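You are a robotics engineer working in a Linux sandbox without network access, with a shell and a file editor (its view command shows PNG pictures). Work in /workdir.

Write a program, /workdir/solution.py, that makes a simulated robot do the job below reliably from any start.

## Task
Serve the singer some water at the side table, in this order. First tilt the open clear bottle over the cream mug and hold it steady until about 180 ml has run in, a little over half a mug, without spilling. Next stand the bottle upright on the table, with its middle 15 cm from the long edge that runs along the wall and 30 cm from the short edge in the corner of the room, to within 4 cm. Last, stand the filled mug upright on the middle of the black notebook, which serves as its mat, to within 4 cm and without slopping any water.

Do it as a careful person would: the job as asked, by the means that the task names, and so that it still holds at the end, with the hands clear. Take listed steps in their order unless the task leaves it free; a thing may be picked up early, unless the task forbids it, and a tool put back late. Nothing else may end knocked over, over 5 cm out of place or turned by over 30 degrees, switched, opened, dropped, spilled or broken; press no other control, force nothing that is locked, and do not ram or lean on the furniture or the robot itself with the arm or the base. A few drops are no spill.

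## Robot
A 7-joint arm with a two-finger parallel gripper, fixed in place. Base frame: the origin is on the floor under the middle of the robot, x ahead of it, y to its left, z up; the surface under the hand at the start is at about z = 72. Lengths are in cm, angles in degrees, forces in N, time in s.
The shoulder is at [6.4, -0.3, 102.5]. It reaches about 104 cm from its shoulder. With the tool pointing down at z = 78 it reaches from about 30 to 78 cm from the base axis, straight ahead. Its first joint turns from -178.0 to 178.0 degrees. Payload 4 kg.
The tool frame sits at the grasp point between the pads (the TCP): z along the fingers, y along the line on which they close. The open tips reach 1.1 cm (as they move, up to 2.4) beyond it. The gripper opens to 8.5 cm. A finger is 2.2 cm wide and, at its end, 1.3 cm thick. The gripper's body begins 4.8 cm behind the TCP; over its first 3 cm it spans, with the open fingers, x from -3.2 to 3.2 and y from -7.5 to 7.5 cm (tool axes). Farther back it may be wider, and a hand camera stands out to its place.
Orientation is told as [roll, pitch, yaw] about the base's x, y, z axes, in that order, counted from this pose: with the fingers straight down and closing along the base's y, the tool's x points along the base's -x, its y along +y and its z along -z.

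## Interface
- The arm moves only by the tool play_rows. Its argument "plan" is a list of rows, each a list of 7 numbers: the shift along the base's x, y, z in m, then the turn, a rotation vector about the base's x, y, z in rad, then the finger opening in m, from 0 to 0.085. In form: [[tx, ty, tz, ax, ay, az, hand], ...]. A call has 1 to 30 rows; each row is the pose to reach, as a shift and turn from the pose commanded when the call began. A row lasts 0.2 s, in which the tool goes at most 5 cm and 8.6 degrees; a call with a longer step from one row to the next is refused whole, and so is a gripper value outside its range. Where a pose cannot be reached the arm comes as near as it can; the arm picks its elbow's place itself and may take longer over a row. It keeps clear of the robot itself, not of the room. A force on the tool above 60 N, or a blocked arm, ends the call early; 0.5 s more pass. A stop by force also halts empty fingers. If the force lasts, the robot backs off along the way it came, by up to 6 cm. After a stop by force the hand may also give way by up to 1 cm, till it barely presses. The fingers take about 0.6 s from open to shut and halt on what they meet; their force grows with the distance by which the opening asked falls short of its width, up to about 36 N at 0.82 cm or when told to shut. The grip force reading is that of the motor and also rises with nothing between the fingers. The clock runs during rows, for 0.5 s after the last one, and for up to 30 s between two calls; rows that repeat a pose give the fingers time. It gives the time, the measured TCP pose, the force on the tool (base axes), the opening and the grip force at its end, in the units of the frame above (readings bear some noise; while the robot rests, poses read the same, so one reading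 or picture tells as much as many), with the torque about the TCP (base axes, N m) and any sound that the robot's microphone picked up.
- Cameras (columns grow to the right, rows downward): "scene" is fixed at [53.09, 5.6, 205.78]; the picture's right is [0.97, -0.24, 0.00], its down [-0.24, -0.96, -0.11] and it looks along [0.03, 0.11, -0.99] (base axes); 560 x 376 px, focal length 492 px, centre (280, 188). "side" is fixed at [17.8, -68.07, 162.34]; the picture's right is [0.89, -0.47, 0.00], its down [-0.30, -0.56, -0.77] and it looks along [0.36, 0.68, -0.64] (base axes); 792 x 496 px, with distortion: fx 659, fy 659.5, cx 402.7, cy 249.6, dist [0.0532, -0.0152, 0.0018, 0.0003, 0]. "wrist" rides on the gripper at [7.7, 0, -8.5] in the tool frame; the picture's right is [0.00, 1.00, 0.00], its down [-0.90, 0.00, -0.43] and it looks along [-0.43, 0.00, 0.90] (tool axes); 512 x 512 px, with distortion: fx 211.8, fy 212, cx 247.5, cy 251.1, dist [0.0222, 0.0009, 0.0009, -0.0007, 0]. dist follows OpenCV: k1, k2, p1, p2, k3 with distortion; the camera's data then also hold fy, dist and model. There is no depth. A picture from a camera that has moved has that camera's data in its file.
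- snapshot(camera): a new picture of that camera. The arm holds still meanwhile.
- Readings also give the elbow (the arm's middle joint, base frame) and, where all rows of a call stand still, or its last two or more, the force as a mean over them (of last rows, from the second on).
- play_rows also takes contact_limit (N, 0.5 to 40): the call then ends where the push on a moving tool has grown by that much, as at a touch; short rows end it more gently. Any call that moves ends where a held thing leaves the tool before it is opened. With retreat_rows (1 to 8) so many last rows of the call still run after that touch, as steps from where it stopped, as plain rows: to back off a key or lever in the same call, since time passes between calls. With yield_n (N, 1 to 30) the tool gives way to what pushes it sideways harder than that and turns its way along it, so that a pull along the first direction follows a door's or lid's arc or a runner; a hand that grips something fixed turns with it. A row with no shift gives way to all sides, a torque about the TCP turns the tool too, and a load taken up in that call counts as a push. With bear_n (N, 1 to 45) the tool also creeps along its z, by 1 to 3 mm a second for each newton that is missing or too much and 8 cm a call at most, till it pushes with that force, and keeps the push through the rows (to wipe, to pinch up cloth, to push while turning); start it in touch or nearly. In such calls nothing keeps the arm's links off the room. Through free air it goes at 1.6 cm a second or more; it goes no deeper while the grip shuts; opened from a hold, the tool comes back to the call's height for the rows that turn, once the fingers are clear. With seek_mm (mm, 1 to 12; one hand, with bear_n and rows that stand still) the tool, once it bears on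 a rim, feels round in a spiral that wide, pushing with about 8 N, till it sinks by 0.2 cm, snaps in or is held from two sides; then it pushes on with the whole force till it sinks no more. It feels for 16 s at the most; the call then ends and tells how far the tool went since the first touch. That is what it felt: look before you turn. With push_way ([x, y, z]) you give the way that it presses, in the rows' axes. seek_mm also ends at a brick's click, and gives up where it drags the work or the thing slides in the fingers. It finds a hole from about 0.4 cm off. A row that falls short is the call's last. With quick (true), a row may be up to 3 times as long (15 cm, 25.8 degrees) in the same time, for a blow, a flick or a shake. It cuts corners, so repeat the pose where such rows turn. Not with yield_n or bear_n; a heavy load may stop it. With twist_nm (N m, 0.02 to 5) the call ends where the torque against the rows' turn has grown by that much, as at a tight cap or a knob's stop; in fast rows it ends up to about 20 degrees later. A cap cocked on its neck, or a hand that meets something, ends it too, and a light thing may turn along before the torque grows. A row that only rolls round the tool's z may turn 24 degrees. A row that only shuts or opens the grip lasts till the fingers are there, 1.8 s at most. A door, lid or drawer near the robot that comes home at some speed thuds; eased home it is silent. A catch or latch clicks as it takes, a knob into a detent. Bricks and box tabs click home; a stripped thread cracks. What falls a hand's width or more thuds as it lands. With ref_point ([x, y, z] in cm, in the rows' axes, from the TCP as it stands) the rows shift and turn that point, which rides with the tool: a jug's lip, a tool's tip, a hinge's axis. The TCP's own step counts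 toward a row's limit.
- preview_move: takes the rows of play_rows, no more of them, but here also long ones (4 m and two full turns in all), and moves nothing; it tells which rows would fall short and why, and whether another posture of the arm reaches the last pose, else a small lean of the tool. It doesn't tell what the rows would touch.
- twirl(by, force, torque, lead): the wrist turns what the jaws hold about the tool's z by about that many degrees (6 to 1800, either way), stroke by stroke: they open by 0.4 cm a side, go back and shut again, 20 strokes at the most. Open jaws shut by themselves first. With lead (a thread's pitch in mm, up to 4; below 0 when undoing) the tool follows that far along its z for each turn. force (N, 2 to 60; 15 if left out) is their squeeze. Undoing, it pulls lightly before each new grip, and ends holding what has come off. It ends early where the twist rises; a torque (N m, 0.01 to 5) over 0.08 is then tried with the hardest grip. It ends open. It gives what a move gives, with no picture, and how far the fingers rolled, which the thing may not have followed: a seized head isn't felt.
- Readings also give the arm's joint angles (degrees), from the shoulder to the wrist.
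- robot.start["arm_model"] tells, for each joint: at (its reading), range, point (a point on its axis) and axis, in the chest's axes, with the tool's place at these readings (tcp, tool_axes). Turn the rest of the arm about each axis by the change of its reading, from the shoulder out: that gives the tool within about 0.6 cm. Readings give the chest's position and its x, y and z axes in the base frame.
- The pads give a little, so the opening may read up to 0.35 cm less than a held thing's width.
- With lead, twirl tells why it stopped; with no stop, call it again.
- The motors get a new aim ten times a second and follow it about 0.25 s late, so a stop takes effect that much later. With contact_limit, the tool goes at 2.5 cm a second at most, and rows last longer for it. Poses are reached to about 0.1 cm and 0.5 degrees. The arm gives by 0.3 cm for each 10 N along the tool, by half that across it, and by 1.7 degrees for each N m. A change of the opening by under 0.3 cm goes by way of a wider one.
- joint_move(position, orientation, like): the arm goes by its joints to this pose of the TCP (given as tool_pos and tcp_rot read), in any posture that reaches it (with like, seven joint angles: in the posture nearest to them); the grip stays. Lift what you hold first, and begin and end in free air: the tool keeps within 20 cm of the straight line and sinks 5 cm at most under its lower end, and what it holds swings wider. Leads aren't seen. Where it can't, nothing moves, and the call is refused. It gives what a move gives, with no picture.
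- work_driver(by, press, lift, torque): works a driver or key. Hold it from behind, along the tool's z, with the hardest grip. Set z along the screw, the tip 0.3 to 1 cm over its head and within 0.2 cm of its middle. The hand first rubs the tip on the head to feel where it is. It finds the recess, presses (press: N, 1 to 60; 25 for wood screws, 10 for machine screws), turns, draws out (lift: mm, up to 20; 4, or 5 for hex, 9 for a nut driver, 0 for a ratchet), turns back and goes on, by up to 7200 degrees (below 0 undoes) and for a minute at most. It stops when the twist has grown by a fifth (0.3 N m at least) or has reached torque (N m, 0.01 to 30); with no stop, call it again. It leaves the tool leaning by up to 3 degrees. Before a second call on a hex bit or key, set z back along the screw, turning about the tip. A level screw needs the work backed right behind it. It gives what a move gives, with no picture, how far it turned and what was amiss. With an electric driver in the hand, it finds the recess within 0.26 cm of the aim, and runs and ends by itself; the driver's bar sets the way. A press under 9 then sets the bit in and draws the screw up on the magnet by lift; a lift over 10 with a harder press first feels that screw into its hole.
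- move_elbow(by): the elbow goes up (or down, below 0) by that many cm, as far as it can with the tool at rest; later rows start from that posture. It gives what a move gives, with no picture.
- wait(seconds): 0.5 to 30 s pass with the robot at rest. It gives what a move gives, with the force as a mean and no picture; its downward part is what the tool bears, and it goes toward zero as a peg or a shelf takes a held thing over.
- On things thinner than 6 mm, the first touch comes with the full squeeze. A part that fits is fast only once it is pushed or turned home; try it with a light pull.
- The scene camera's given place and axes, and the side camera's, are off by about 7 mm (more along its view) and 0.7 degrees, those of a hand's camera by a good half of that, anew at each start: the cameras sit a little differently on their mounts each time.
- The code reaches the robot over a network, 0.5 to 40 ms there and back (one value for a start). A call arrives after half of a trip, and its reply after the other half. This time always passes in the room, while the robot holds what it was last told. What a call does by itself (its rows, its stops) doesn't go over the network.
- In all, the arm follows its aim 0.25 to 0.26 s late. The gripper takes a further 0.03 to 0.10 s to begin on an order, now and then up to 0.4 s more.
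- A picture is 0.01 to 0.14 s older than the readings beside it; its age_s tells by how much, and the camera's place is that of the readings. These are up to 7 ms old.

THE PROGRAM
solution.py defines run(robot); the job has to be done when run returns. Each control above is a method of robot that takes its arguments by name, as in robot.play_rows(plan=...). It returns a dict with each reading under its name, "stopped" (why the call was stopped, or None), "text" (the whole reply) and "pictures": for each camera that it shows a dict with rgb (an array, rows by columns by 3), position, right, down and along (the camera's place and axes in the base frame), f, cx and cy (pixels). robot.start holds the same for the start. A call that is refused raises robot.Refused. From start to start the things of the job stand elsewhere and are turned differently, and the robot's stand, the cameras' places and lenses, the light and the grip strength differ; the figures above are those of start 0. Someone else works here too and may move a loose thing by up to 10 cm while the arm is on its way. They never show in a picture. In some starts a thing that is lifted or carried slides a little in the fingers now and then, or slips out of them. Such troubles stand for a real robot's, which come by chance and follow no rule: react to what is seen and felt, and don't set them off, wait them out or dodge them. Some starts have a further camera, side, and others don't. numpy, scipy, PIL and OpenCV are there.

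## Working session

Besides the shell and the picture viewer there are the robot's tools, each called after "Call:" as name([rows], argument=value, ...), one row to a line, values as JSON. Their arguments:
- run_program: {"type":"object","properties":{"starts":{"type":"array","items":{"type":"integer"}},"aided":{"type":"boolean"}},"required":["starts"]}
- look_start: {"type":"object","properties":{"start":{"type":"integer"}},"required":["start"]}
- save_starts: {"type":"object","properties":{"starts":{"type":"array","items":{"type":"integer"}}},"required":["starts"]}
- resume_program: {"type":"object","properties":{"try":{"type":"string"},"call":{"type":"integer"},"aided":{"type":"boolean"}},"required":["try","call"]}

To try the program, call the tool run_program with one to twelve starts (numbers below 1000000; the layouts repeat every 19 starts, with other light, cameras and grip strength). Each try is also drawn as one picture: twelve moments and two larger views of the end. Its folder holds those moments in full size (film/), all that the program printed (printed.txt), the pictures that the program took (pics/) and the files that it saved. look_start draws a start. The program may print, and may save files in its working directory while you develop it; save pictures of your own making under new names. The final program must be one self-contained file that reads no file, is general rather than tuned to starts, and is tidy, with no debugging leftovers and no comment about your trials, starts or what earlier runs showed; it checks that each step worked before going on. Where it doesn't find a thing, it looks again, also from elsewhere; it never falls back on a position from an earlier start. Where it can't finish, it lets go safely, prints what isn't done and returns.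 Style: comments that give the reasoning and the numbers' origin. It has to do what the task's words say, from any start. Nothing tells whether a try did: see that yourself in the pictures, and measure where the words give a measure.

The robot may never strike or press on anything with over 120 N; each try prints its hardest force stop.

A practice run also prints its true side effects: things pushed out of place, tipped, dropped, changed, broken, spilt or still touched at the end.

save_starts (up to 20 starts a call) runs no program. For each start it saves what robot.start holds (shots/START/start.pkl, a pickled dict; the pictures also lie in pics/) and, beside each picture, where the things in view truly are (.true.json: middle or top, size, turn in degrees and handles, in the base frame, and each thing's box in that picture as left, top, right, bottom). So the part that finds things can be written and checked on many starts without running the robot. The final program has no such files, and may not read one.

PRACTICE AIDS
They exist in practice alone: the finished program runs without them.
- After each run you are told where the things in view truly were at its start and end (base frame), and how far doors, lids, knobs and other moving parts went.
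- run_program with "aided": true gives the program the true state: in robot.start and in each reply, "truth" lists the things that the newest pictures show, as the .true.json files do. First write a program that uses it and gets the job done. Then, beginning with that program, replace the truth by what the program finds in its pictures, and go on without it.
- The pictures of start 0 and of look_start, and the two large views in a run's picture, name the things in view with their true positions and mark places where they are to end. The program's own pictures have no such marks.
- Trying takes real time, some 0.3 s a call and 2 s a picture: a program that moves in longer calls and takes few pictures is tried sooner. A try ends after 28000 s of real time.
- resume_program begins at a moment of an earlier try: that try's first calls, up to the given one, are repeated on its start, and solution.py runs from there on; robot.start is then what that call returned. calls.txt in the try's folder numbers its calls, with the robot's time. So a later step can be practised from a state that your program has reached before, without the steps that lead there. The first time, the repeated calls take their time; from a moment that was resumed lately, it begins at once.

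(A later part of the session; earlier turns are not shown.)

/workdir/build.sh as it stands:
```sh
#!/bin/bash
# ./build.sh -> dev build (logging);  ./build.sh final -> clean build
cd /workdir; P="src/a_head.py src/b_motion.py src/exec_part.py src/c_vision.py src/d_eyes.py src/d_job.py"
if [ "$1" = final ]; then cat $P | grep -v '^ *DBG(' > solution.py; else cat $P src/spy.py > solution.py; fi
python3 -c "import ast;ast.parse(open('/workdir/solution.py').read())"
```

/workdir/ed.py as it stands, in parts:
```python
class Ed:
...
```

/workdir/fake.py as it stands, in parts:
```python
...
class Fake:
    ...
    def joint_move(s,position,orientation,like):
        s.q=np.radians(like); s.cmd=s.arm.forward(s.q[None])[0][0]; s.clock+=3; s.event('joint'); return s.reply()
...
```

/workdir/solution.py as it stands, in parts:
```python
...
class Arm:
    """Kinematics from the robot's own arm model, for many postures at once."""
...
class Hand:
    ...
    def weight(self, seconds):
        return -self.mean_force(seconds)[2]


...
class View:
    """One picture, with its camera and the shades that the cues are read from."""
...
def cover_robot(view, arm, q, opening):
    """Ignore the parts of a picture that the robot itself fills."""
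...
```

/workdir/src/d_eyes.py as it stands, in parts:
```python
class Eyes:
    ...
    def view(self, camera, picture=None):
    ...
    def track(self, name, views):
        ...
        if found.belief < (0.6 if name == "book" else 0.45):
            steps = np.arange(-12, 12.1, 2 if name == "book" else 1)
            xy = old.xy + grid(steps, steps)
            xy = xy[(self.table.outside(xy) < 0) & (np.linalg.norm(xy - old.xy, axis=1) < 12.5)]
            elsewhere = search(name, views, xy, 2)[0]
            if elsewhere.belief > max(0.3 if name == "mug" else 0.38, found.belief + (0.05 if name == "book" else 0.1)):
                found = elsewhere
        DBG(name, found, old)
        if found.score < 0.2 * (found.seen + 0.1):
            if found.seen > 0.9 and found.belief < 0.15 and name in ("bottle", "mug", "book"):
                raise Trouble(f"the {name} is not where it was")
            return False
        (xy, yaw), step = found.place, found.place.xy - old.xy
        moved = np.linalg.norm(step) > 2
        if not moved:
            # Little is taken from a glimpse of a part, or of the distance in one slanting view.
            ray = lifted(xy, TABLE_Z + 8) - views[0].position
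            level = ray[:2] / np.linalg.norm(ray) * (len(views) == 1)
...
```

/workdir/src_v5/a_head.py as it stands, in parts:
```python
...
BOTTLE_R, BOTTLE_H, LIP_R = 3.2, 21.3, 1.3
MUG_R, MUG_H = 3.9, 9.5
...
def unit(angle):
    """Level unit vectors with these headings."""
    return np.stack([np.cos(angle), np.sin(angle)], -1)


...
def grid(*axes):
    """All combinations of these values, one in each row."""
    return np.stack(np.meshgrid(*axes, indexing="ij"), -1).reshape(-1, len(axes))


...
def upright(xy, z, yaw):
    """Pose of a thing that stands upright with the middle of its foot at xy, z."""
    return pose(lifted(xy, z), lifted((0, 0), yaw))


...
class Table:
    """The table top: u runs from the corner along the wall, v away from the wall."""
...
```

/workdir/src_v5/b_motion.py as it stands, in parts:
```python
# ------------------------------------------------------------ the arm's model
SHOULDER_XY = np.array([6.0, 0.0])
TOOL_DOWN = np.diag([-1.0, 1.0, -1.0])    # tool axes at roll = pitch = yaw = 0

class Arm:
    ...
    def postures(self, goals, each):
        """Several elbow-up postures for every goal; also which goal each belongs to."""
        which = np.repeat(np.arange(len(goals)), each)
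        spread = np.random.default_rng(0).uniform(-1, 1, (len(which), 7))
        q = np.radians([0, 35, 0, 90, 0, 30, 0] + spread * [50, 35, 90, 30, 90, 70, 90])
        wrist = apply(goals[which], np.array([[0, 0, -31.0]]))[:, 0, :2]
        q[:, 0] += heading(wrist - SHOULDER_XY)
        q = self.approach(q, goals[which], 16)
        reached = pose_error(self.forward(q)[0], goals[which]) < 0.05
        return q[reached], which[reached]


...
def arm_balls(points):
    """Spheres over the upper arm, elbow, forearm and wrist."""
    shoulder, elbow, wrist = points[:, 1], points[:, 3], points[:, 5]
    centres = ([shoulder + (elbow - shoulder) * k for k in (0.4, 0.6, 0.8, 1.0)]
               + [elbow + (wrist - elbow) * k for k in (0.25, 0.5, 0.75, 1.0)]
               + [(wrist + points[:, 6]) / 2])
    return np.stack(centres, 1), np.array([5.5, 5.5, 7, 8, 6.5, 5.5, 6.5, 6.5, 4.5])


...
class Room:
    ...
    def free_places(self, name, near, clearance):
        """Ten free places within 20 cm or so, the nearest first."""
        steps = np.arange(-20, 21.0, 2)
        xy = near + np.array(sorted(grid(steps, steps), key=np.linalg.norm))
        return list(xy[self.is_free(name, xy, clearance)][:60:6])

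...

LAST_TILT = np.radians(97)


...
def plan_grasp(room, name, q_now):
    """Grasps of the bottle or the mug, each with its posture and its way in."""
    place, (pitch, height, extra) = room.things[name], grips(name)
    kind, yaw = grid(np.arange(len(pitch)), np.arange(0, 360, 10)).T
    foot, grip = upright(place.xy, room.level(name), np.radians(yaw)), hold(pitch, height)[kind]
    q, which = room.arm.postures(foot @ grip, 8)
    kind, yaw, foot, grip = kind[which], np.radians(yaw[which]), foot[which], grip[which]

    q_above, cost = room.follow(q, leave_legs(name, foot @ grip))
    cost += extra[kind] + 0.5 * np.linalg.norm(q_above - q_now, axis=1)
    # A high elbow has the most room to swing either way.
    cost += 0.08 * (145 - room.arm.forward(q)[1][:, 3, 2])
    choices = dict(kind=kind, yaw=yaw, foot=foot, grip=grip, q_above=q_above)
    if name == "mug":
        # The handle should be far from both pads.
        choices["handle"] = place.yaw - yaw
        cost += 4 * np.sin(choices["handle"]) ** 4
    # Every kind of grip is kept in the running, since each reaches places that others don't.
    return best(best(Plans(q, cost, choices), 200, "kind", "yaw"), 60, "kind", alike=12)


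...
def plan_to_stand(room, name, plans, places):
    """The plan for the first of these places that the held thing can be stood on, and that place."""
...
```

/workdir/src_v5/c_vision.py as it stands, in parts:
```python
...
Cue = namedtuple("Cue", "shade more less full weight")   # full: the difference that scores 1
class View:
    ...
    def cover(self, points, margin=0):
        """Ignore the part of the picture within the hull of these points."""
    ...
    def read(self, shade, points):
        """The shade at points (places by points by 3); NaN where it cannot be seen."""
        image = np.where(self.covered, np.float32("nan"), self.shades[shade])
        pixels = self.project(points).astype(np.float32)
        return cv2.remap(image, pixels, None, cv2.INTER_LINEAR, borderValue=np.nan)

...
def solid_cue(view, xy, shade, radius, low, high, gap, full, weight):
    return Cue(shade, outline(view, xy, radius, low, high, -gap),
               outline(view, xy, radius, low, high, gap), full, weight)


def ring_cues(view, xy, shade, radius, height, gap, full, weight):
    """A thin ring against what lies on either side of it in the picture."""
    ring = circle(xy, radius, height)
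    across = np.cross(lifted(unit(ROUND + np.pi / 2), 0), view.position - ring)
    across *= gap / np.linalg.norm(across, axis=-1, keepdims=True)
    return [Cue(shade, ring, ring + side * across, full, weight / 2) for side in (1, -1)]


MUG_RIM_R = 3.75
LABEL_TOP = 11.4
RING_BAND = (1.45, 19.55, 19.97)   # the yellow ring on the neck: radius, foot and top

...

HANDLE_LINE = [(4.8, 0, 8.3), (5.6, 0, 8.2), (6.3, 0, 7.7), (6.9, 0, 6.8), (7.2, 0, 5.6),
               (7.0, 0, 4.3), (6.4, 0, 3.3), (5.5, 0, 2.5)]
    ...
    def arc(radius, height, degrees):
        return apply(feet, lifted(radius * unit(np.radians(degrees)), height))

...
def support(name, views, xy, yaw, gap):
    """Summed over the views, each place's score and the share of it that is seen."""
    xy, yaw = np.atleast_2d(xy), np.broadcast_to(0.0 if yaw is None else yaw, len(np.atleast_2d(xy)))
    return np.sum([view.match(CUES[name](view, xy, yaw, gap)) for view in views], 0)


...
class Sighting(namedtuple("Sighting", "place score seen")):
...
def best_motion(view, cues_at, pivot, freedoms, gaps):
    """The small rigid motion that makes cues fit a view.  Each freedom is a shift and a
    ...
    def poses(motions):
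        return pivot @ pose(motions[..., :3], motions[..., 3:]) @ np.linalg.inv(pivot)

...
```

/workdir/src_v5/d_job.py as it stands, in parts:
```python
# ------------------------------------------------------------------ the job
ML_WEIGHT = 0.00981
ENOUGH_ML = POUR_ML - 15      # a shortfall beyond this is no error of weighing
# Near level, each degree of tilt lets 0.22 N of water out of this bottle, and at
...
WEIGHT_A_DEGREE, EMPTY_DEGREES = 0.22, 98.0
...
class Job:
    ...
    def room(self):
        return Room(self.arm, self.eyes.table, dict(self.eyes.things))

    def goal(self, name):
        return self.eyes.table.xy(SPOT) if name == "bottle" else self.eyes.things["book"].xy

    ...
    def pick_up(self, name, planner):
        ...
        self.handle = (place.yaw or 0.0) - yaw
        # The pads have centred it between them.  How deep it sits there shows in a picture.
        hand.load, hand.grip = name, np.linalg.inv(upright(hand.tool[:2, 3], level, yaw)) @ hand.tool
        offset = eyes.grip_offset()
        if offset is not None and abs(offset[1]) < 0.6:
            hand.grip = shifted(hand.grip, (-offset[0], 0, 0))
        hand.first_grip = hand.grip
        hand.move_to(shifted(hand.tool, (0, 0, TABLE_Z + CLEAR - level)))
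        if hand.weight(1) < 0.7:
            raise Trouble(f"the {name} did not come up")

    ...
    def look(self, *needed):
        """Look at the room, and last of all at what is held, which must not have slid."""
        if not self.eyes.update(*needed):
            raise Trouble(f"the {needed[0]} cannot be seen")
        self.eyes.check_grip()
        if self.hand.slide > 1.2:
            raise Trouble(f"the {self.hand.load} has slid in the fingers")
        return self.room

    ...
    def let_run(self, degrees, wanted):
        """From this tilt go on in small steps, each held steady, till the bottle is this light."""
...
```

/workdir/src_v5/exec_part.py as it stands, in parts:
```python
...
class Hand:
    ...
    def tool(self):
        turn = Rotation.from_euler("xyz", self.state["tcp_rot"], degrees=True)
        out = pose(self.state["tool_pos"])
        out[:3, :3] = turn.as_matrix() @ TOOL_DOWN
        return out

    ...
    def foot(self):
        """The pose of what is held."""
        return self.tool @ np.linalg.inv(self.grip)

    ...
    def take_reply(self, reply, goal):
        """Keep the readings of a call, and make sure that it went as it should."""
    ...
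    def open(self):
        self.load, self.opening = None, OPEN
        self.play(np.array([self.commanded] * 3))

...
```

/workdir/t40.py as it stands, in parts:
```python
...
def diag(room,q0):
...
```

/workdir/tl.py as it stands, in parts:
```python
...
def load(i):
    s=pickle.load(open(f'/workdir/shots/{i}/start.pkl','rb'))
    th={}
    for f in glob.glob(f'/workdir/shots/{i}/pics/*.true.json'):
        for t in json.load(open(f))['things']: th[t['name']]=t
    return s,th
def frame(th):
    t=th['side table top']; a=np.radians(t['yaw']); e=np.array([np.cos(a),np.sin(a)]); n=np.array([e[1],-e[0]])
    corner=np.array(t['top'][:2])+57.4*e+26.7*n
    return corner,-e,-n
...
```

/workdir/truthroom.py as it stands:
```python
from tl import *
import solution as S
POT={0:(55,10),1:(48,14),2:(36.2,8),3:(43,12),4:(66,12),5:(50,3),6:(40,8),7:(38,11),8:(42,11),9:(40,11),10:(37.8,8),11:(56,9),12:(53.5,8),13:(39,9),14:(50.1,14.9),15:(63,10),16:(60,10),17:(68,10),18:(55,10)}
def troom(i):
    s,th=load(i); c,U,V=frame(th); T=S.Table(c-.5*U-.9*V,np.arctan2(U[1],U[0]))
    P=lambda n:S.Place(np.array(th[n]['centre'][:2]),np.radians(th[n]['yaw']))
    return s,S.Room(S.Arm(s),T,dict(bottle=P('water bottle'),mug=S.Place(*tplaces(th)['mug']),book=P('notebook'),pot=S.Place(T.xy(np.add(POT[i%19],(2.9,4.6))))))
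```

```bash
cd /workdir && cp -r src src_v6 && python3 - <<'E'
from ed import Ed
with Ed('a_head.py') as e:
    e('''stand the mug on the notebook.

Lengths''','''stand the mug on the notebook.

The table and the things on it are found by fitting their known shapes to the pictures,
and are looked at again before every move near them.  Grasps and ways are chosen by
simulating the arm among the walls and the things.  The water is metered by the weight
that the bottle loses.  After a setback the hand stands down what it holds, the table is
surveyed anew, and the work goes on with the first step that isn't done.

Lengths''')
    e('''# ------------------------------------------------- measured sizes of things''','''# ------------------------------------- sizes of things, measured in pictures''')
    e('''OPEN = 8.5
''','''OPEN = 8.5                # the gripper's widest opening
''')
with Ed('b_motion.py') as e:
    e('''"""The plan for the first of these places that the held thing can be stood on, and that place."""''',
      '''"""The first of these places that the held thing can be stood on: its plan, and the place."""''')
with Ed('exec_part.py') as e:
    e('''        self.take_reply(self.robot.joint_move(position=goal[:3, 3].tolist(), orientation=angles.tolist(),
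                                              like=np.degrees(q).tolist()), goal)
''','''        reply = self.robot.joint_move(position=goal[:3, 3].tolist(), orientation=angles.tolist(),
                                      like=np.degrees(q).tolist())
        self.take_reply(reply, goal)
''')
    e('''# ------------------------------------------------------------------- moving''','''
# ------------------------------------------------------------------- moving''')
with Ed('c_vision.py') as e:
    e('''    return [solid_cue(view, xy, "pale", BOTTLE_R - 0.1, 0, LABEL_TOP, gap, 0.3, 0.6),
            *ring_cues(view, xy, "yellow", RING_BAND[0], np.mean(RING_BAND[1:]), gap + 0.3, 0.1, 0.4)]''',
'''    radius, low, high = RING_BAND
    return [solid_cue(view, xy, "pale", BOTTLE_R - 0.1, 0, LABEL_TOP, gap, 0.3, 0.6),
            *ring_cues(view, xy, "yellow", radius, (low + high) / 2, gap + 0.3, 0.1, 0.4)]''')
    e('''        return Cue(shade, arc(MUG_R - gap, MUG_H, degrees), arc(MUG_R + gap, MUG_H, degrees), full, 0.3)
''','''        inside, outside = arc(MUG_R - gap, MUG_H, degrees), arc(MUG_R + gap, MUG_H, degrees)
        return Cue(shade, inside, outside, full, 0.3)
''')
    e('''        return [Cue("light", arc(MUG_RIM_R, MUG_H, far), arc(MUG_RIM_R - 0.2 - gap, MUG_H, far), 0.2, 0.4),
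''','''        rim, hollow = arc(MUG_RIM_R, MUG_H, far), arc(MUG_RIM_R - 0.2 - gap, MUG_H, far)
        return [Cue("light", rim, hollow, 0.2, 0.4),
''')
    e('''    middle = (low + high) / 2
''','''    inside, outside = (arc(r, (low + high) / 2, sides) for r in (radius - gap, radius + gap))
''')
    e('''            Cue("yellow", arc(radius - gap, middle, sides), arc(radius + gap, middle, sides), 0.2, 0.4)]''','''            Cue("yellow", inside, outside, 0.2, 0.4)]''')
    e('''    xy, yaw = np.atleast_2d(xy), np.broadcast_to(0.0 if yaw is None else yaw, len(np.atleast_2d(xy)))
''','''    xy = np.atleast_2d(xy)
    yaw = np.broadcast_to(0.0 if yaw is None else yaw, len(xy))
''')
    e('''        tries = grid(np.arange(-10, 121, 4.0), np.arange(54, 103, 4.0), np.radians(range(0, 360, 4)))
        corners = -(tries[:, :1] * unit(tries[:, 2]) + tries[:, 1:2] * unit(tries[:, 2] - np.pi / 2))
        score = np.concatenate([support("table", views, corners[part], tries[part, 2], 3.5)[0]
                                for part in np.array_split(np.arange(len(tries)), 8)])
        rough = Table(corners[score.argmax()], tries[score.argmax(), 2])
''','''        u, v, yaws = grid(range(-10, 121, 4), range(54, 103, 4), np.radians(range(0, 360, 4))).T
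        corners = -(u[:, None] * unit(yaws) + v[:, None] * unit(yaws - np.pi / 2))
        score = np.concatenate([support("table", views, corners[part], yaws[part], 3.5)[0]
                                for part in np.array_split(np.arange(len(yaws)), 8)])
        rough = Table(corners[score.argmax()], yaws[score.argmax()])
''')
    e('''        view.cover(grid([x - radius, x + radius], [y - radius, y + radius], [top, min(height, 170)]))
''','''        span = np.array([-radius, radius])
        view.cover(grid(x + span, y + span, [top, min(height, 170)]))
''')
    e('''# ------------------------------------------------------------------- seeing''','''
# ------------------------------------------------------------------- seeing''')
with Ed('d_eyes.py') as e:
    e('''        freedoms = np.diag([1, 1, 0.7, 0.007, 0.007, 0.012])
        motion = best_motion(view, cues_at, middle, freedoms, (2, 1.4, 1, 0.7, 0.5, 0.3, 0.2, 0.1))[0]
''','''        freedoms = np.diag([1, 1, 0.7, 0.007, 0.007, 0.012])
        gaps = (2, 1.4, 1, 0.7, 0.5, 0.3, 0.2, 0.1)
        motion = best_motion(view, cues_at, middle, freedoms, gaps)
''')
    e('''        # It may have been moved by up to 10 cm.  The notebook then still fits its old place in part.
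''','''        # It may have been moved by up to 10 cm.  The notebook then still half fits its old place.
''')
    e('''            if elsewhere.belief > max(0.3 if name == "mug" else 0.38, found.belief + (0.05 if name == "book" else 0.1)):
                found = elsewhere
''','''            # A mug in shadow gets little, but nothing else gets over 0.25 with its cues.
            least, lead = 0.3 if name == "mug" else SURE, 0.05 if name == "book" else 0.1
            if elsewhere.belief > max(least, found.belief + lead):
                found = elsewhere
''')
with Ed('c_vision.py') as e:
    e('''    return poses(motion), score.max()
''','''    return poses(motion)
''')
    e('''class Sighting(namedtuple''','''SURE = 0.38       # a belief just under the least that real things get


class Sighting(namedtuple''')
with Ed('d_job.py') as e:
    e('''            for xy in sorted(eyes.table.xy(targets), key=lambda xy: np.linalg.norm(xy - hand.tool[:2, 3])):
''','''            places = eyes.table.xy(targets)
            for xy in places[np.linalg.norm(places - hand.tool[:2, 3], axis=1).argsort()]:
''')
    e('found[name].belief < 0.38]','found[name].belief < SURE]')
    e('''        hand.load, hand.grip = name, np.linalg.inv(upright(hand.tool[:2, 3], level, yaw)) @ hand.tool
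''','''        hand.load = name
        hand.grip = np.linalg.inv(upright(hand.tool[:2, 3], level, yaw)) @ hand.tool
''')
    e('''                short = 0.25 * (weight - wanted)
                self.let_run(max(reached, EMPTY_DEGREES - (weight + short) / WEIGHT_A_DEGREE), wanted)
''','''                begin = EMPTY_DEGREES - (weight + 0.25 * (weight - wanted)) / WEIGHT_A_DEGREE
                self.let_run(max(reached, begin), wanted)
''')
    e('''            return plan_to_stand(room, hand.load, plans, room.free_places(hand.load, hand.foot[:2, 3], 1))
''','''            places = room.free_places(hand.load, hand.foot[:2, 3], 1)
            return plan_to_stand(room, hand.load, plans, places)
''')
E
grep -n "best_motion" src/*.py *.py | grep -v "^solution" ; ./build.sh final; awk 'length>100{print FNR": "length": "$0}' solution.py; python3 - <<'E'
import re
s=open('/workdir/solution.py').read()
print('triple blank', [s[:m.start()].count('\n')+1 for m in re.finditer(r'\n\n\n\n',s)])
L=s.split('\n')
for i,l in enumerate(L):
    if l.startswith('# ---'): print(i+1, repr(L[i-2][:20]), repr(L[i-1][:20]), l[-40:], len(l))
E
```

```text
src/c_vision.py:293:def best_motion(view, cues_at, pivot, freedoms, gaps):
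src/d_eyes.py:44:        motion = best_motion(view, cues_at, middle, freedoms, gaps)
triple blank [675, 797, 1183]
21 'from scipy.spatial.t' '' ------------------------------- the task 75
25 'SPOT = (30.0, 15.0) ' '' -- sizes of things, measured in pictures 77
44 '' '' ------------------------------- geometry 77
143 '' '' ------------------------ the arm's model 78
409 '' '' ---------------------------------- paths 76
507 '' '' ------------------------------- planning 76
679 '' '' --------------------------------- moving 76
801 '' '' --------------------------------- seeing 76
1308 '' '' -------------------------------- the job 76
```

```bash
cd /workdir && cat fake.py | head -70
```

```text
# kinematic dry run with a truth-fed Eyes: checks the control flow without the simulator
import sys,pickle,numpy as np, solution as S, time
from truthroom import troom
from scipy.spatial.transform import Rotation as Ro
np.set_printoptions(precision=2,suppress=True,linewidth=200)
class Refused(Exception): pass
class Fake:
    Refused=Refused
    def __init__(s,start,room,events):
        s.start=start; s.arm=room.arm; s.table=room.table; s.things=dict(room.things); s.q=np.radians(start['joint angles']); s.cmd=s.arm.forward(s.q[None])[0][0]
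        s.w=8.5; s.load=None; s.clock=0; s.water=3.19; s.events=events; s.carried=0; s.calls=0; s.minrisk=0; s.start={**start,**s.reply()}; s.poured=0
    def reply(s,stopped=None):
        T=s.arm.forward(s.q[None])[0][0]; s.T=T; W=0
        if s.load:
            foot=T@np.linalg.inv(s.grip); W=(s.water if s.load=='bottle' else 4.6)*(foot[2,3]>s.level(foot)+.05 or foot[2,2]<.9)
        return {'tool_pos':T[:3,3],'tcp_rot':Ro.from_matrix(T[:3,:3]@S.TOOL_DOWN).as_euler('xyz',degrees=True),'joint angles':np.degrees(s.q),'grip_width':s.w,'stopped':stopped,'clock':s.clock,'force':[0,0,-W],'mean force':[0,0,-W+np.random.normal(0,.16/s.sec**.5)]}
    def level(s,foot): return S.standing_height(foot[:2,3],s.things['book'])
    sec=1; jolt=False
    def wait(s,seconds): s.clock+=seconds; s.sec=seconds; return s.reply()
    def joint_move(s,position,orientation,like):
        s.q=np.radians(like); s.cmd=s.arm.forward(s.q[None])[0][0]; s.clock+=3; s.event('joint'); return s.reply()
    def event(s,kind):
        for ev in s.events: ev(s,kind)
    def play_rows(s,plan,contact_limit=None):
        assert 1<=len(plan)<=30; base=s.cmd.copy(); prev=np.zeros(7); s.calls+=1
        for row in np.array(plan):
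            d=np.linalg.norm(row[:3]-prev[:3])*100; a=np.degrees((Ro.from_rotvec(row[3:6])*Ro.from_rotvec(prev[3:6]).inv()).magnitude()); prev=row
            assert d<=5 and a<=8.6,(d,a)
            s.clock+=max(.2,d/2.5 if contact_limit else 0)
            s.cmd=S.shifted(base,row[:3]*100); s.cmd[:3,:3]=Ro.from_rotvec(row[3:6]).as_matrix()@base[:3,:3]
            s.q=s.arm.approach(s.q[None],s.cmd[None],4)[0]; T=s.arm.forward(s.q[None])[0][0]
            if row[6]>.08:
                if s.load:
                    foot=T@np.linalg.inv(s.grip); assert abs(foot[2,3]-s.level(foot))<.4 and foot[2,2]>.99,('dropped',foot)
                    s.things[s.load]=S.Place(foot[:2,3],S.heading(foot[:2,0])+s.hy); s.load=None
                s.w=8.5
            elif s.w>8.4:
                n=min(('bottle','mug'),key=lambda n:np.linalg.norm(s.things[n].xy-T[:2,3])); p=s.things[n]
                if np.linalg.norm(p.xy-T[:2,3])<1:
                    yaw=S.heading(np.cross(T[:3,1],(0,0,-1))); s.hy=(p.yaw or 0)-yaw
                    s.grip=np.linalg.inv(S.upright(p.xy,S.standing_height(p.xy,s.things['book']),yaw))@T; s.load=n; s.w=2*S.RADII[n]-.3; del s.things[n]; s.carried=0
                else: s.w=0
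            if s.load:
                s.carried+=d; s.T=T; s.event('carry'); foot=T@np.linalg.inv(s.grip); tilt=np.degrees(np.arccos(min(1,foot[2,2])))
                if s.load=='bottle' and (98-tilt)*.22<s.water:
                    lip=S.apply(foot,np.array([[0,0,21.3]]))[0]; assert np.linalg.norm(lip[:2]-s.things['mug'].xy)<3,'spill'
                    s.poured+=(s.water-(98-tilt)*.22)/.00981; s.water=(98-tilt)*.22
                j,s.jolt=s.jolt,False
                if contact_limit and (j or foot[2,3]<s.level(foot)+.02 and tilt<20): return s.reply('touch')
        s.clock+=.5; return s.reply()
def patch(F):
    def update(self,*needed,cameras=None):
        self.things={k:F.things[k] for k in self.things}; return True
    def grip_offset(self):
        true=F.T@np.linalg.inv(F.grip); h=9.5 if F.load=='mug' else 19.55
        return (S.apply(np.linalg.inv(self.hand.foot)@true,np.array([[0,0,h]]))[0]-(0,0,h))[[0,2]]
    def survey(self):
        e=self.eyes; e.table=F.table; e.things={}
        for xy in sorted(e.table.xy(S.SURVEY[0]),key=lambda xy:np.linalg.norm(xy-self.hand.tool[:2,3])): self.go(S.plan_view(self.room,xy,50,self.hand.q,S.heading(-e.table.axes[1])))
        e.things=dict(F.things); self.surveyed=True
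    S.Eyes.update=update; S.Eyes.grip_offset=grip_offset; S.Job.survey=survey
def slip(name,after):
    st={'done':False}
    def ev(s,kind):
        if kind=='carry' and s.load==name and s.carried>after and not st['done']:
            foot=s.T@np.linalg.inv(s.grip); st['done']=True
            s.grip=S.shifted(s.grip,(0,0,min(3 if round(after)%2 else .4,foot[2,3]-s.level(foot)) if foot[2,2]>.95 else .4)); s.jolt=True; print('  SLIP',name,round(after),end=';')
    return ev
def move(name,t,rng):
    st={'done':False}
```

```bash
cd /workdir && python3 - <<'E'
import re
from ed import Ed
with Ed('b_motion.py') as e:
    e('''SHOULDER_XY = np.array([6.0, 0.0])
''','''SHOULDER_XY = np.array([6.0, 0.0])        # from the robot's description
''')
    e('''        spread = np.random.default_rng(0).uniform(-1, 1, (len(which), 7))
''','''        # The seeds are turned toward the wrist, which lies 31 cm behind the grasp point.
        spread = np.random.default_rng(0).uniform(-1, 1, (len(which), 7))
''')
    e('''    # A high elbow has the most room to swing either way.
''','''    # A high elbow (145 at the most) has the most room to swing either way.
''')
    e('''LAST_TILT = np.radians(97)
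''','''LAST_TILT = np.radians(97)      # the bottle is all but empty there
''')
    e('''    """Spheres over the upper arm, elbow, forearm and wrist."""''','''    """Spheres over the upper arm, elbow, forearm and wrist, with radii measured in side views."""''')
with Ed('c_vision.py') as e:
    e('''MUG_RIM_R = 3.75
LABEL_TOP = 11.4
''','''# Details of the things, measured in close views of the hand camera.
MUG_RIM_R = 3.75                   # the middle of the mug's wall
LABEL_TOP = 11.4                   # above it, the bottle is clear
''')
    e('''HANDLE_LINE = [''','''# The middle line of the mug's handle, in the mug's frame.
HANDLE_LINE = [''')
with Ed('d_eyes.py') as e:
    e('''        if found.score < 0.2 * (found.seen + 0.1):
''','''        # On the bare table, the cues hardly ever reach a mean of 0.2 by chance.
        if found.score < 0.2 * (found.seen + 0.1):
''')
    e('''        freedoms = np.diag([1, 1, 0.7, 0.007, 0.007, 0.012])
''','''        # Its given place is off by about 0.7 cm and 0.7 degrees (0.012).
        freedoms = np.diag([1, 1, 0.7, 0.007, 0.007, 0.012])
''')
with Ed('d_job.py') as e:
    e('''ML_WEIGHT = 0.00981
''','''ML_WEIGHT = 0.00981           # of 1 ml of water
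''')
    e('''        if hand.weight(1) < 0.7:
''','''        # Even the emptied bottle weighs twice this, which is four times the weighing's noise.
        if hand.weight(1) < 0.7:
''')
    e('''        if self.hand.slide > 1.2:
''','''        # Half the pads' width, and nearly half of the height at which things are carried.
        if self.hand.slide > 1.2:
''')
for f in ('a_head','b_motion','exec_part','c_vision','d_eyes','d_job'):
    p=f'src/{f}.py'; s=open(p).read()
    s=re.sub(r'^# -{10,} (.*)$',lambda m:'# '+'-'*(77-len(m.group(1)))+' '+m.group(1),s,flags=re.M)
    s=s.strip('\n')+'\n'
    if f!='a_head': s='\n\n'+s
    open(p,'w').write(s)
E
sed -i 's/Even the emptied bottle weighs twice this, which is four times the weighing.s noise./After pouring, the bottle still weighs 1.4 N; this weighing is good to 0.16 N./' src/d_job.py
./build.sh final; awk 'length>100{print FNR": "length": "$0}' solution.py; python3 - <<'E'
import re
s=open('/workdir/solution.py').read()
print('triple blank', [s[:m.start()].count('\n')+1 for m in re.finditer(r'\n\n\n\n',s)])
E
python3 - <<'E'
# same code apart from the intended edits?
import subprocess,ast
def code(d): 
    s=''.join(open(f'/workdir/{d}/{f}.py').read() for f in('a_head','b_motion','exec_part','c_vision','d_eyes','d_job'))
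    t=ast.parse(s)
    for n in ast.walk(t):
        if isinstance(n,(ast.Module,ast.FunctionDef,ast.ClassDef)) and ast.get_docstring(n): n.body=n.body[1:] or [ast.Pass()]
    return ast.unparse(t).split('\n')
import difflib
print('\n'.join(l[:190] for l in difflib.unified_diff(code('src_v6'),code('src'),n=0,lineterm='') if not l.startswith('@@')))
E
```

```text
triple blank []
--- 
+++ 
-        self.take_reply(self.robot.joint_move(position=goal[:3, 3].tolist(), orientation=angles.tolist(), like=np.degrees(q).tolist()), goal)
+        reply = self.robot.joint_move(position=goal[:3, 3].tolist(), orientation=angles.tolist(), like=np.degrees(q).tolist())
+        self.take_reply(reply, goal)
-    return [solid_cue(view, xy, 'pale', BOTTLE_R - 0.1, 0, LABEL_TOP, gap, 0.3, 0.6), *ring_cues(view, xy, 'yellow', RING_BAND[0], np.mean(RING_BAND[1:]), gap + 0.3, 0.1, 0.4)]
+    radius, low, high = RING_BAND
+    return [solid_cue(view, xy, 'pale', BOTTLE_R - 0.1, 0, LABEL_TOP, gap, 0.3, 0.6), *ring_cues(view, xy, 'yellow', radius, (low + high) / 2, gap + 0.3, 0.1, 0.4)]
-        return Cue(shade, arc(MUG_R - gap, MUG_H, degrees), arc(MUG_R + gap, MUG_H, degrees), full, 0.3)
+        inside, outside = (arc(MUG_R - gap, MUG_H, degrees), arc(MUG_R + gap, MUG_H, degrees))
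+        return Cue(shade, inside, outside, full, 0.3)
-        return [Cue('light', arc(MUG_RIM_R, MUG_H, far), arc(MUG_RIM_R - 0.2 - gap, MUG_H, far), 0.2, 0.4), mug_edge('light', np.r_[side, -side], 0.5), mug_edge('cream', np.r_[far, 120, 128
+        rim, hollow = (arc(MUG_RIM_R, MUG_H, far), arc(MUG_RIM_R - 0.2 - gap, MUG_H, far))
+        return [Cue('light', rim, hollow, 0.2, 0.4), mug_edge('light', np.r_[side, -side], 0.5), mug_edge('cream', np.r_[far, 120, 128, 136, -120, -128, -136], 0.4)]
-    middle = (low + high) / 2
-    return [Cue('yellow', arc(radius, low + gap, near), arc(radius, low - gap, near), 0.2, 0.3), Cue('yellow', arc(radius, high - gap, near), arc(radius, high + gap, near), 0.2, 0.3), Cue('
+    inside, outside = (arc(r, (low + high) / 2, sides) for r in (radius - gap, radius + gap))
+    return [Cue('yellow', arc(radius, low + gap, near), arc(radius, low - gap, near), 0.2, 0.3), Cue('yellow', arc(radius, high - gap, near), arc(radius, high + gap, near), 0.2, 0.3), Cue('
-    xy, yaw = (np.atleast_2d(xy), np.broadcast_to(0.0 if yaw is None else yaw, len(np.atleast_2d(xy))))
+    xy = np.atleast_2d(xy)
+    yaw = np.broadcast_to(0.0 if yaw is None else yaw, len(xy))
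-        tries = grid(np.arange(-10, 121, 4.0), np.arange(54, 103, 4.0), np.radians(range(0, 360, 4)))
-        corners = -(tries[:, :1] * unit(tries[:, 2]) + tries[:, 1:2] * unit(tries[:, 2] - np.pi / 2))
-        score = np.concatenate([support('table', views, corners[part], tries[part, 2], 3.5)[0] for part in np.array_split(np.arange(len(tries)), 8)])
-        rough = Table(corners[score.argmax()], tries[score.argmax(), 2])
+        u, v, yaws = grid(range(-10, 121, 4), range(54, 103, 4), np.radians(range(0, 360, 4))).T
+        corners = -(u[:, None] * unit(yaws) + v[:, None] * unit(yaws - np.pi / 2))
+        score = np.concatenate([support('table', views, corners[part], yaws[part], 3.5)[0] for part in np.array_split(np.arange(len(yaws)), 8)])
+        rough = Table(corners[score.argmax()], yaws[score.argmax()])
+SURE = 0.38
-    return (poses(motion), score.max())
+    return poses(motion)
-        view.cover(grid([x - radius, x + radius], [y - radius, y + radius], [top, min(height, 170)]))
+        span = np.array([-radius, radius])
+        view.cover(grid(x + span, y + span, [top, min(height, 170)]))
-        motion = best_motion(view, cues_at, middle, freedoms, (2, 1.4, 1, 0.7, 0.5, 0.3, 0.2, 0.1))[0]
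+        gaps = (2, 1.4, 1, 0.7, 0.5, 0.3, 0.2, 0.1)
+        motion = best_motion(view, cues_at, middle, freedoms, gaps)
-            if elsewhere.belief > max(0.3 if name == 'mug' else 0.38, found.belief + (0.05 if name == 'book' else 0.1)):
+            least, lead = (0.3 if name == 'mug' else SURE, 0.05 if name == 'book' else 0.1)
+            if elsewhere.belief > max(least, found.belief + lead):
-            for xy in sorted(eyes.table.xy(targets), key=lambda xy: np.linalg.norm(xy - hand.tool[:2, 3])):
+            places = eyes.table.xy(targets)
+            for xy in places[np.linalg.norm(places - hand.tool[:2, 3], axis=1).argsort()]:
-            missing = [name for name in found if found[name].belief < 0.38]
+            missing = [name for name in found if found[name].belief < SURE]
-        hand.load, hand.grip = (name, np.linalg.inv(upright(hand.tool[:2, 3], level, yaw)) @ hand.tool)
+        hand.load = name
+        hand.grip = np.linalg.inv(upright(hand.tool[:2, 3], level, yaw)) @ hand.tool
-                short = 0.25 * (weight - wanted)
-                self.let_run(max(reached, EMPTY_DEGREES - (weight + short) / WEIGHT_A_DEGREE), wanted)
+                begin = EMPTY_DEGREES - (weight + 0.25 * (weight - wanted)) / WEIGHT_A_DEGREE
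+                self.let_run(max(reached, begin), wanted)
-            return plan_to_stand(room, hand.load, plans, room.free_places(hand.load, hand.foot[:2, 3], 1))
+            places = room.free_places(hand.load, hand.foot[:2, 3], 1)
+            return plan_to_stand(room, hand.load, plans, places)
```

```bash
cd /workdir && sed -i "s/# Half the pads' width, and nearly half of the height at which things are carried./# A slide of up to half the pads' width leaves the grip sound and the table clear./" src/d_job.py && ./build.sh && export OMP_NUM_THREADS=1 && python3 - <<'E'
import solution as S, numpy as np, cv2, tl
from geo import pic
start,truth=tl.load(0)
arm=S.Arm(start); print('wrist-tcp',np.linalg.norm(arm.points[5]-arm.points[7]),'upper',np.linalg.norm(arm.points[3]-arm.points[1]))
q=np.radians(start['joint angles']); v=S.View('side',start['pictures']['side'])
S.cover_robot(v,arm,q,8.5)
im=np.array(start['pictures']['side']['rgb']).copy(); e=cv2.morphologyEx(v.covered,cv2.MORPH_GRADIENT,np.ones((2,2),np.uint8))>0; im[e]=(255,0,0)
cv2.imwrite('pics/a.jpg',im[...,::-1])
E
(timeout 500 python3 fake.py 19 25 & timeout 500 python3 fake.py 25 31; wait) 2>&1 | cut -c1-260 | tail -40
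```

```text
wrist-tcp 30.950003231017604 upper 42.0744780122107
19   MOVE mug [47. 40.];  SLIP bottle 30;  SLIP mug 56;Done: 185 ml poured, the bottle 0.0 cm and the mug 0.0 cm |  true 178 14 8 3 13 1 t227 cpu14
25   MOVE bottle [29. 20.];  SLIP bottle 12;  SLIP mug 1;M: the mug slid | Done: 197 ml poured, the bottle 0.0 cm and the mug 0.0 cm |  true 203 16 12 11 4 8 7 2 t250 cpu28
20   MOVE pot [48. 12.];  SLIP bottle 20;  SLIP mug 28;Done: 204 ml poured, the bottle 0.0 cm and the mug 0.0 cm |  true 196 20 16 9 4 2 1 t221 cpu15
26   MOVE mug [ 7. 38.];  SLIP bottle 35;  SLIP mug 15;M: the mug slid | Done: 180 ml poured, the bottle 0.8 cm and the mug 0.0 cm |  true 185 26 21 9 13 1 4 1 t281 cpu17
21   MOVE mug [16. 18.];  SLIP bottle 55;B: the bottle slid |   SLIP mug 37;M: the mug slid | Done: 197 ml poured, the bottle 2.0 cm and the mug 0.0 cm |  true 196 31 26 20 27 11 17 8 3 1 t307 cpu20
27   MOVE pot [55. 15.];  SLIP bottle 49;B: the bottle slid |   SLIP mug 20;Done: 180 ml poured, the bottle 0.0 cm and the mug 0.0 cm |  true 185 14 9 1 4 1 7 3 2 t268 cpu17
22   MOVE pot [47.  9.];  SLIP bottle 26;  SLIP mug 13;M: the mug slid | Done: 190 ml poured, the bottle 0.0 cm and the mug 0.0 cm |  true 186 17 11 7 7 1 12 2 10 2 t274 cpu26
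28   MOVE pot [38. 15.];  SLIP bottle 60;  SLIP mug 53;M: the mug slid | Done: 174 ml poured, the bottle 2.0 cm and the mug 0.0 cm |  true 183 16 10 4 30 15 15 4 4 1 t316 cpu15
29   MOVE bottle [35. 31.];  SLIP bottle 4;  SLIP mug 31;M: the mug slid | Done: 200 ml poured, the bottle 0.7 cm and the mug 0.0 cm |  true 198 28 23 23 12 14 4 4 1 t282 cpu16
23   MOVE mug [59. 13.];  SLIP bottle 49;P: the bottle slid |   SLIP mug 39;M: the mug slid | Done: 203 ml poured, the bottle 0.0 cm and the mug 0.0 cm |  true 194 12 8 11 7 1 60H 37H 3 1 t337 cpu26
30   MOVE mug [44.  7.];  SLIP bottle 17;P: the bottle slid |   SLIP mug 26;Done: 187 ml poured, the bottle 0.0 cm and the mug 0.0 cm |  true 191 21 17 10 6 0 20 16 1 t261 cpu23
24   MOVE pot [59. 13.];  SLIP bottle 24;  SLIP mug 25;M: the mug slid | Done: 196 ml poured, the bottle 0.0 cm and the mug 0.0 cm |  true 186 11 7 6 1 8 2 5 1 t283 cpu22
```

View /workdir/pics/a.jpg

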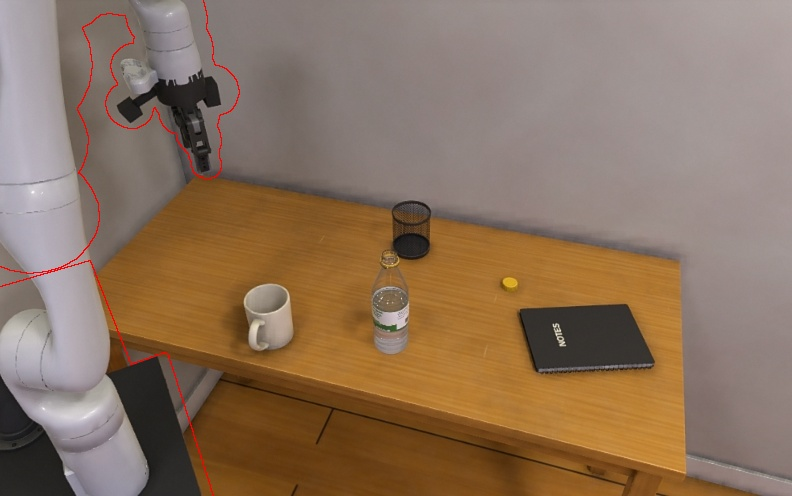

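```bash
cd /workdir && ./build.sh final && cp solution.py final_v7.py && rm -rf src_v7 && cp -r src src_v7 && md5sum solution.py && grep -c DBG solution.py; tail -30 solution.py
```

```text
a58b7d17ab4e1c59b584658447a8a43c  solution.py
0
        after = room.changed(**{name: Place(xy)})
        grasp = upright(xy[None], after.level(name), heading(hand.foot[:2, 0])) @ hand.grip
        return (room.is_free(name, xy[None])[0]
                and after.follow(hand.q[None], leave_legs(name, grasp))[1][0] < 20)


def run(robot):
    job, tries = Job(robot), Counter()
    while job.steps_left():
        text, step = job.steps_left()[0]
        # Every setback leads to a new survey, so only its failures count against that.
        tries[text] += 1
        if tries[text] > 10:
            break
        try:
            step()
            if step == job.survey:
                del tries[text]
        except (Trouble, robot.Refused) as trouble:
            print(f"While trying to {text}: {trouble}")
            try:
                job.let_go_safely()
            except (Trouble, robot.Refused) as more:
                print(f"While letting go: {more}")
                break
    if job.steps_left():
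        print("Not done: " + "; ".join(text for text, _ in job.steps_left()))
    else:
        print(f"Done: {job.poured:.0f} ml poured, the bottle {job.miss('bottle'):.1f} cm "
              f"and the mug {job.miss('mug'):.1f} cm from their places")
```

Call:
run_program(starts=[77,78,79,80,81,82,83,84,85,86,87,88], aided=false)

```text
start 77: the program ran to its end; ended at 282 s after 164 calls; force stops 0; side effects: none; picture: runs/016_start77/film.png
truly, at the start (base frame, cm): water bottle middle [35.9, -34.3, 82.6], turned 96.0 degrees; mug middle [41.4, -19.4, 76.7], turned 26.0 degrees; side table top top [51.0, -27.5, 72.0], turned 90.0 degrees; notebook middle [52.1, -62.8, 72.6], turned -35.0 degrees
truly, at the end (base frame, cm): water bottle middle [63.2, -0.4, 82.6], turned 133.0 degrees; mug middle [53.3, -63.9, 78.0], turned -36.0 degrees; side table top top [51.0, -27.5, 72.0], turned 90.0 degrees; notebook middle [52.1, -62.8, 72.6], turned -35.0 degrees; lid middle [55.1, -45.0, 72.6], turned 90.0 degrees
Done: 176 ml poured, the bottle 0.3 cm and the mug 0.3 cm from their places

start 78: the program ran to its end; ended at 308 s after 183 calls; force stops 0; side effects: none; picture: runs/016_start78/film.png
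truly, at the start (base frame, cm): water bottle middle [48.2, 36.6, 82.6], turned -50.0 degrees; mug middle [28.4, 53.6, 76.7], turned 121.0 degrees; side table top top [59.0, 20.2, 72.0], turned 135.0 degrees; notebook middle [69.7, -5.9, 72.6], turned -79.0 degrees
truly, at the end (base frame, cm): water bottle middle [46.2, 48.9, 82.6], turned -109.0 degrees; mug middle [71.1, -5.1, 78.0], turned 30.0 degrees; side table top top [59.0, 20.2, 72.0], turned 135.0 degrees; notebook middle [69.7, -5.9, 72.6], turned -79.0 degrees; lid middle [68.0, 24.0, 72.6], turned 135.0 degrees
Done: 186 ml poured, the bottle 2.0 cm and the mug 0.3 cm from their places

start 79: the program ran to its end; ended at 298 s after 177 calls; force stops 0; side effects: none; picture: runs/016_start79/film.png
truly, at the start (base frame, cm): water bottle middle [35.3, 25.0, 82.6], turned 58.0 degrees; mug middle [24.9, 47.7, 76.7], turned -43.0 degrees; side table top top [62.6, 23.7, 72.0], turned 135.0 degrees; notebook middle [83.2, 6.5, 72.6], turned 119.0 degrees
truly, at the end (base frame, cm): water bottle middle [51.6, 51.9, 82.6], turned 16.0 degrees; mug middle [81.3, 5.7, 78.0], turned -149.0 degrees; side table top top [62.6, 23.7, 72.0], turned 135.0 degrees; notebook middle [83.2, 6.5, 72.6], turned 119.0 degrees; lid middle [77.4, 21.6, 72.6], turned 135.0 degrees; pen pot middle [65.8, 41.7, 76.9], turned 135.0 degrees
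Done: 182 ml poured, the bottle 0.2 cm and the mug 0.3 cm from their places

start 80: the program ran to its end; ended at 323 s after 203 calls; force stops 0; side effects: none; picture: runs/016_start80/film.png
truly, at the start (base frame, cm): water bottle middle [53.7, 1.5, 82.6], turned -89.0 degrees; mug middle [43.0, 54.8, 76.7], turned 44.0 degrees; side table top top [37.8, 41.4, 72.0], turned 135.0 degrees; notebook middle [80.8, 13.3, 72.6], turned -54.0 degrees
truly, at the end (base frame, cm): water bottle middle [27.0, 69.3, 82.6], turned -48.0 degrees; mug middle [82.5, 12.3, 78.0], turned -22.0 degrees; side table top top [37.8, 41.4, 72.0], turned 135.0 degrees; notebook middle [80.8, 13.3, 72.6], turned -54.0 degrees; lid middle [69.3, 22.6, 72.6], turned 135.0 degrees; pen pot middle [57.6, 42.8, 76.9], turned 135.0 degrees
Done: 188 ml poured, the bottle 0.2 cm and the mug 0.2 cm from their places

start 81: the program ran to its end; ended at 383 s after 219 calls; force stops 0; side effects: none; picture: runs/016_start81/film.png
truly, at the start (base frame, cm): water bottle middle [46.9, -21.4, 82.6], turned 109.0 degrees; mug middle [44.3, 9.4, 76.7], turned -130.0 degrees; side table top top [51.0, -27.5, 72.0], turned 90.0 degrees; notebook middle [48.8, -57.4, 72.6], turned 83.0 degrees; pen pot middle [74.5, -22.5, 76.9], turned 90.0 degrees
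truly, at the end (base frame, cm): water bottle middle [63.2, -0.3, 82.6], turned 138.0 degrees; mug middle [48.3, -58.8, 78.0], turned -88.0 degrees; side table top top [51.0, -27.5, 72.0], turned 90.0 degrees; notebook middle [48.8, -57.4, 72.6], turned 83.0 degrees; lid middle [68.5, -45.0, 72.6], turned 90.0 degrees
While trying to pour 180 ml into the mug: the bottle has met something
Done: 188 ml poured, the bottle 0.1 cm and the mug 0.6 cm from their places

start 82: the program ran to its end; ended at 296 s after 171 calls; force stops 0; side effects: none; picture: runs/016_start82/film.png
truly, at the start (base frame, cm): water bottle middle [46.6, 44.1, 82.6], turned -50.0 degrees; mug middle [25.9, 50.4, 76.7], turned -60.0 degrees; side table top top [62.6, 23.7, 72.0], turned 135.0 degrees; notebook middle [63.5, 10.6, 72.6], turned 50.0 degrees
truly, at the end (base frame, cm): water bottle middle [51.8, 51.3, 82.6], turned -79.0 degrees; mug middle [62.5, 9.3, 78.0], turned -119.0 degrees; side table top top [62.6, 23.7, 72.0], turned 135.0 degrees; notebook middle [63.5, 10.6, 72.6], turned 50.0 degrees; lid middle [76.4, 22.6, 72.6], turned 135.0 degrees; pen pot middle [64.7, 42.8, 76.9], turned 135.0 degrees
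Done: 188 ml poured, the bottle 0.3 cm and the mug 0.1 cm from their places

start 83: the program ran to its end; ended at 310 s after 186 calls; force stops 0; side effects: none; picture: runs/016_start83/film.png
truly, at the start (base frame, cm): water bottle middle [42.6, 17.0, 82.6], turned 14.0 degrees; mug middle [22.1, 40.5, 76.7], turned -23.0 degrees; side table top top [66.1, 20.2, 72.0], turned 135.0 degrees; notebook middle [71.2, -1.1, 72.6], turned 173.0 degrees
truly, at the end (base frame, cm): water bottle middle [54.8, 49.1, 82.6], turned -57.0 degrees; mug middle [69.9, -2.6, 78.0], turned -114.0 degrees; side table top top [66.1, 20.2, 72.0], turned 135.0 degrees; notebook middle [71.2, -1.1, 72.6], turned 174.0 degrees; lid middle [76.1, 22.9, 72.6], turned 135.0 degrees
Done: 194 ml poured, the bottle 0.8 cm and the mug 0.5 cm from their places

start 84: the program ran to its end; ended at 383 s after 237 calls; force stops 0; side effects: none; picture: runs/016_start84/film.png
truly, at the start (base frame, cm): water bottle middle [42.1, 17.5, 82.6], turned 50.0 degrees; mug middle [21.6, 34.7, 76.7], turned 47.0 degrees; side table top top [62.6, 16.6, 72.0], turned 135.0 degrees; notebook middle [74.3, -8.3, 72.6], turned -91.0 degrees
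truly, at the end (base frame, cm): water bottle middle [51.7, 43.8, 82.6], turned 13.0 degrees; mug middle [75.6, -8.6, 78.0], turned 4.0 degrees; side table top top [62.6, 16.6, 72.0], turned 135.0 degrees; notebook middle [74.3, -8.3, 72.6], turned -91.0 degrees; lid middle [76.7, 15.3, 72.6], turned 135.0 degrees
While trying to pour 180 ml into the mug: the bottle has slid in the fingers
Done: 170 ml poured, the bottle 0.6 cm and the mug 0.4 cm from their places

start 85: the program ran to its end; ended at 381 s after 265 calls; force stops 0; side effects: none; picture: runs/016_start85/film.png
truly, at the start (base frame, cm): water bottle middle [56.5, 14.2, 82.6], turned -5.0 degrees; mug middle [39.5, 49.2, 76.7], turned -125.0 degrees; side table top top [62.6, 16.6, 72.0], turned 135.0 degrees; notebook middle [67.6, -8.1, 72.6], turned 18.0 degrees; pen pot middle [61.6, 38.8, 76.9], turned 135.0 degrees
truly, at the end (base frame, cm): water bottle middle [51.5, 44.4, 82.6], turned -46.0 degrees; mug middle [66.0, -7.6, 78.0], turned 168.0 degrees; side table top top [62.6, 16.6, 72.0], turned 135.0 degrees; notebook middle [67.6, -8.1, 72.6], turned 18.0 degrees; lid middle [73.3, 18.7, 72.6], turned 135.0 degrees
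While trying to pour 180 ml into the mug: the bottle has slid in the fingers
Done: 179 ml poured, the bottle 0.5 cm and the mug 0.1 cm from their places

start 86: the program ran to its end; ended at 526 s after 326 calls; force stops 0; side effects: none; picture: runs/016_start86/film.png
truly, at the start (base frame, cm): water bottle middle [54.1, -3.1, 82.6], turned 6.0 degrees; mug middle [40.0, 30.4, 76.7], turned 5.0 degrees; side table top top [51.0, -22.5, 72.0], turned 90.0 degrees; notebook middle [41.5, -37.2, 72.6], turned 138.0 degrees; pen pot middle [66.0, -5.3, 76.9], turned 90.0 degrees
truly, at the end (base frame, cm): water bottle middle [62.3, 5.8, 82.6], turned 11.0 degrees; mug middle [41.0, -38.5, 78.0], turned -87.0 degrees; side table top top [51.0, -22.5, 72.0], turned 90.0 degrees; notebook middle [41.5, -37.2, 72.6], turned 138.0 degrees; lid middle [60.0, -27.8, 72.6], turned 90.0 degrees
While trying to pour 180 ml into the mug: the bottle has slid in the fingers
While trying to pour 180 ml into the mug: the bottle has met something
Done: 175 ml poured, the bottle 1.6 cm and the mug 0.8 cm from their places

start 87: the program ran to its end; ended at 281 s after 175 calls; force stops 0; side effects: none; picture: runs/016_start87/film.png
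truly, at the start (base frame, cm): water bottle middle [57.4, -35.7, 82.6], turned 91.0 degrees; mug middle [64.8, -17.0, 76.7], turned -10.0 degrees; side table top top [51.0, -32.5, 72.0], turned 90.0 degrees; notebook middle [36.2, -50.0, 72.6], turned 152.0 degrees
truly, at the end (base frame, cm): water bottle middle [63.7, -4.4, 82.6], turned 96.0 degrees; mug middle [36.9, -51.1, 78.0], turned -49.0 degrees; side table top top [51.0, -32.5, 72.0], turned 90.0 degrees; notebook middle [36.2, -50.0, 72.6], turned 152.0 degrees; lid middle [60.0, -58.7, 72.6], turned 90.0 degrees; pen pot middle [66.0, -36.2, 76.9], turned 90.0 degrees
Done: 170 ml poured, the bottle 0.7 cm and the mug 0.2 cm from their places

start 88: the program ran to its end; ended at 352 s after 206 calls; force stops 0; side effects: none; picture: runs/016_start88/film.png
truly, at the start (base frame, cm): water bottle middle [37.3, -20.1, 82.6], turned -74.0 degrees; mug middle [36.1, 4.5, 76.7], turned -66.0 degrees; side table top top [51.0, -22.5, 72.0], turned 90.0 degrees; notebook middle [53.1, -63.8, 72.6], turned -154.0 degrees
truly, at the end (base frame, cm): water bottle middle [63.3, 4.8, 82.6], turned -48.0 degrees; mug middle [54.3, -64.3, 78.0], turned -32.0 degrees; side table top top [51.0, -22.5, 72.0], turned 90.0 degrees; notebook middle [53.1, -63.8, 72.6], turned -154.0 degrees; lid middle [60.0, -43.5, 72.6], turned 90.0 degrees
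Done: 178 ml poured, the bottle 0.2 cm and the mug 0.3 cm from their places
```

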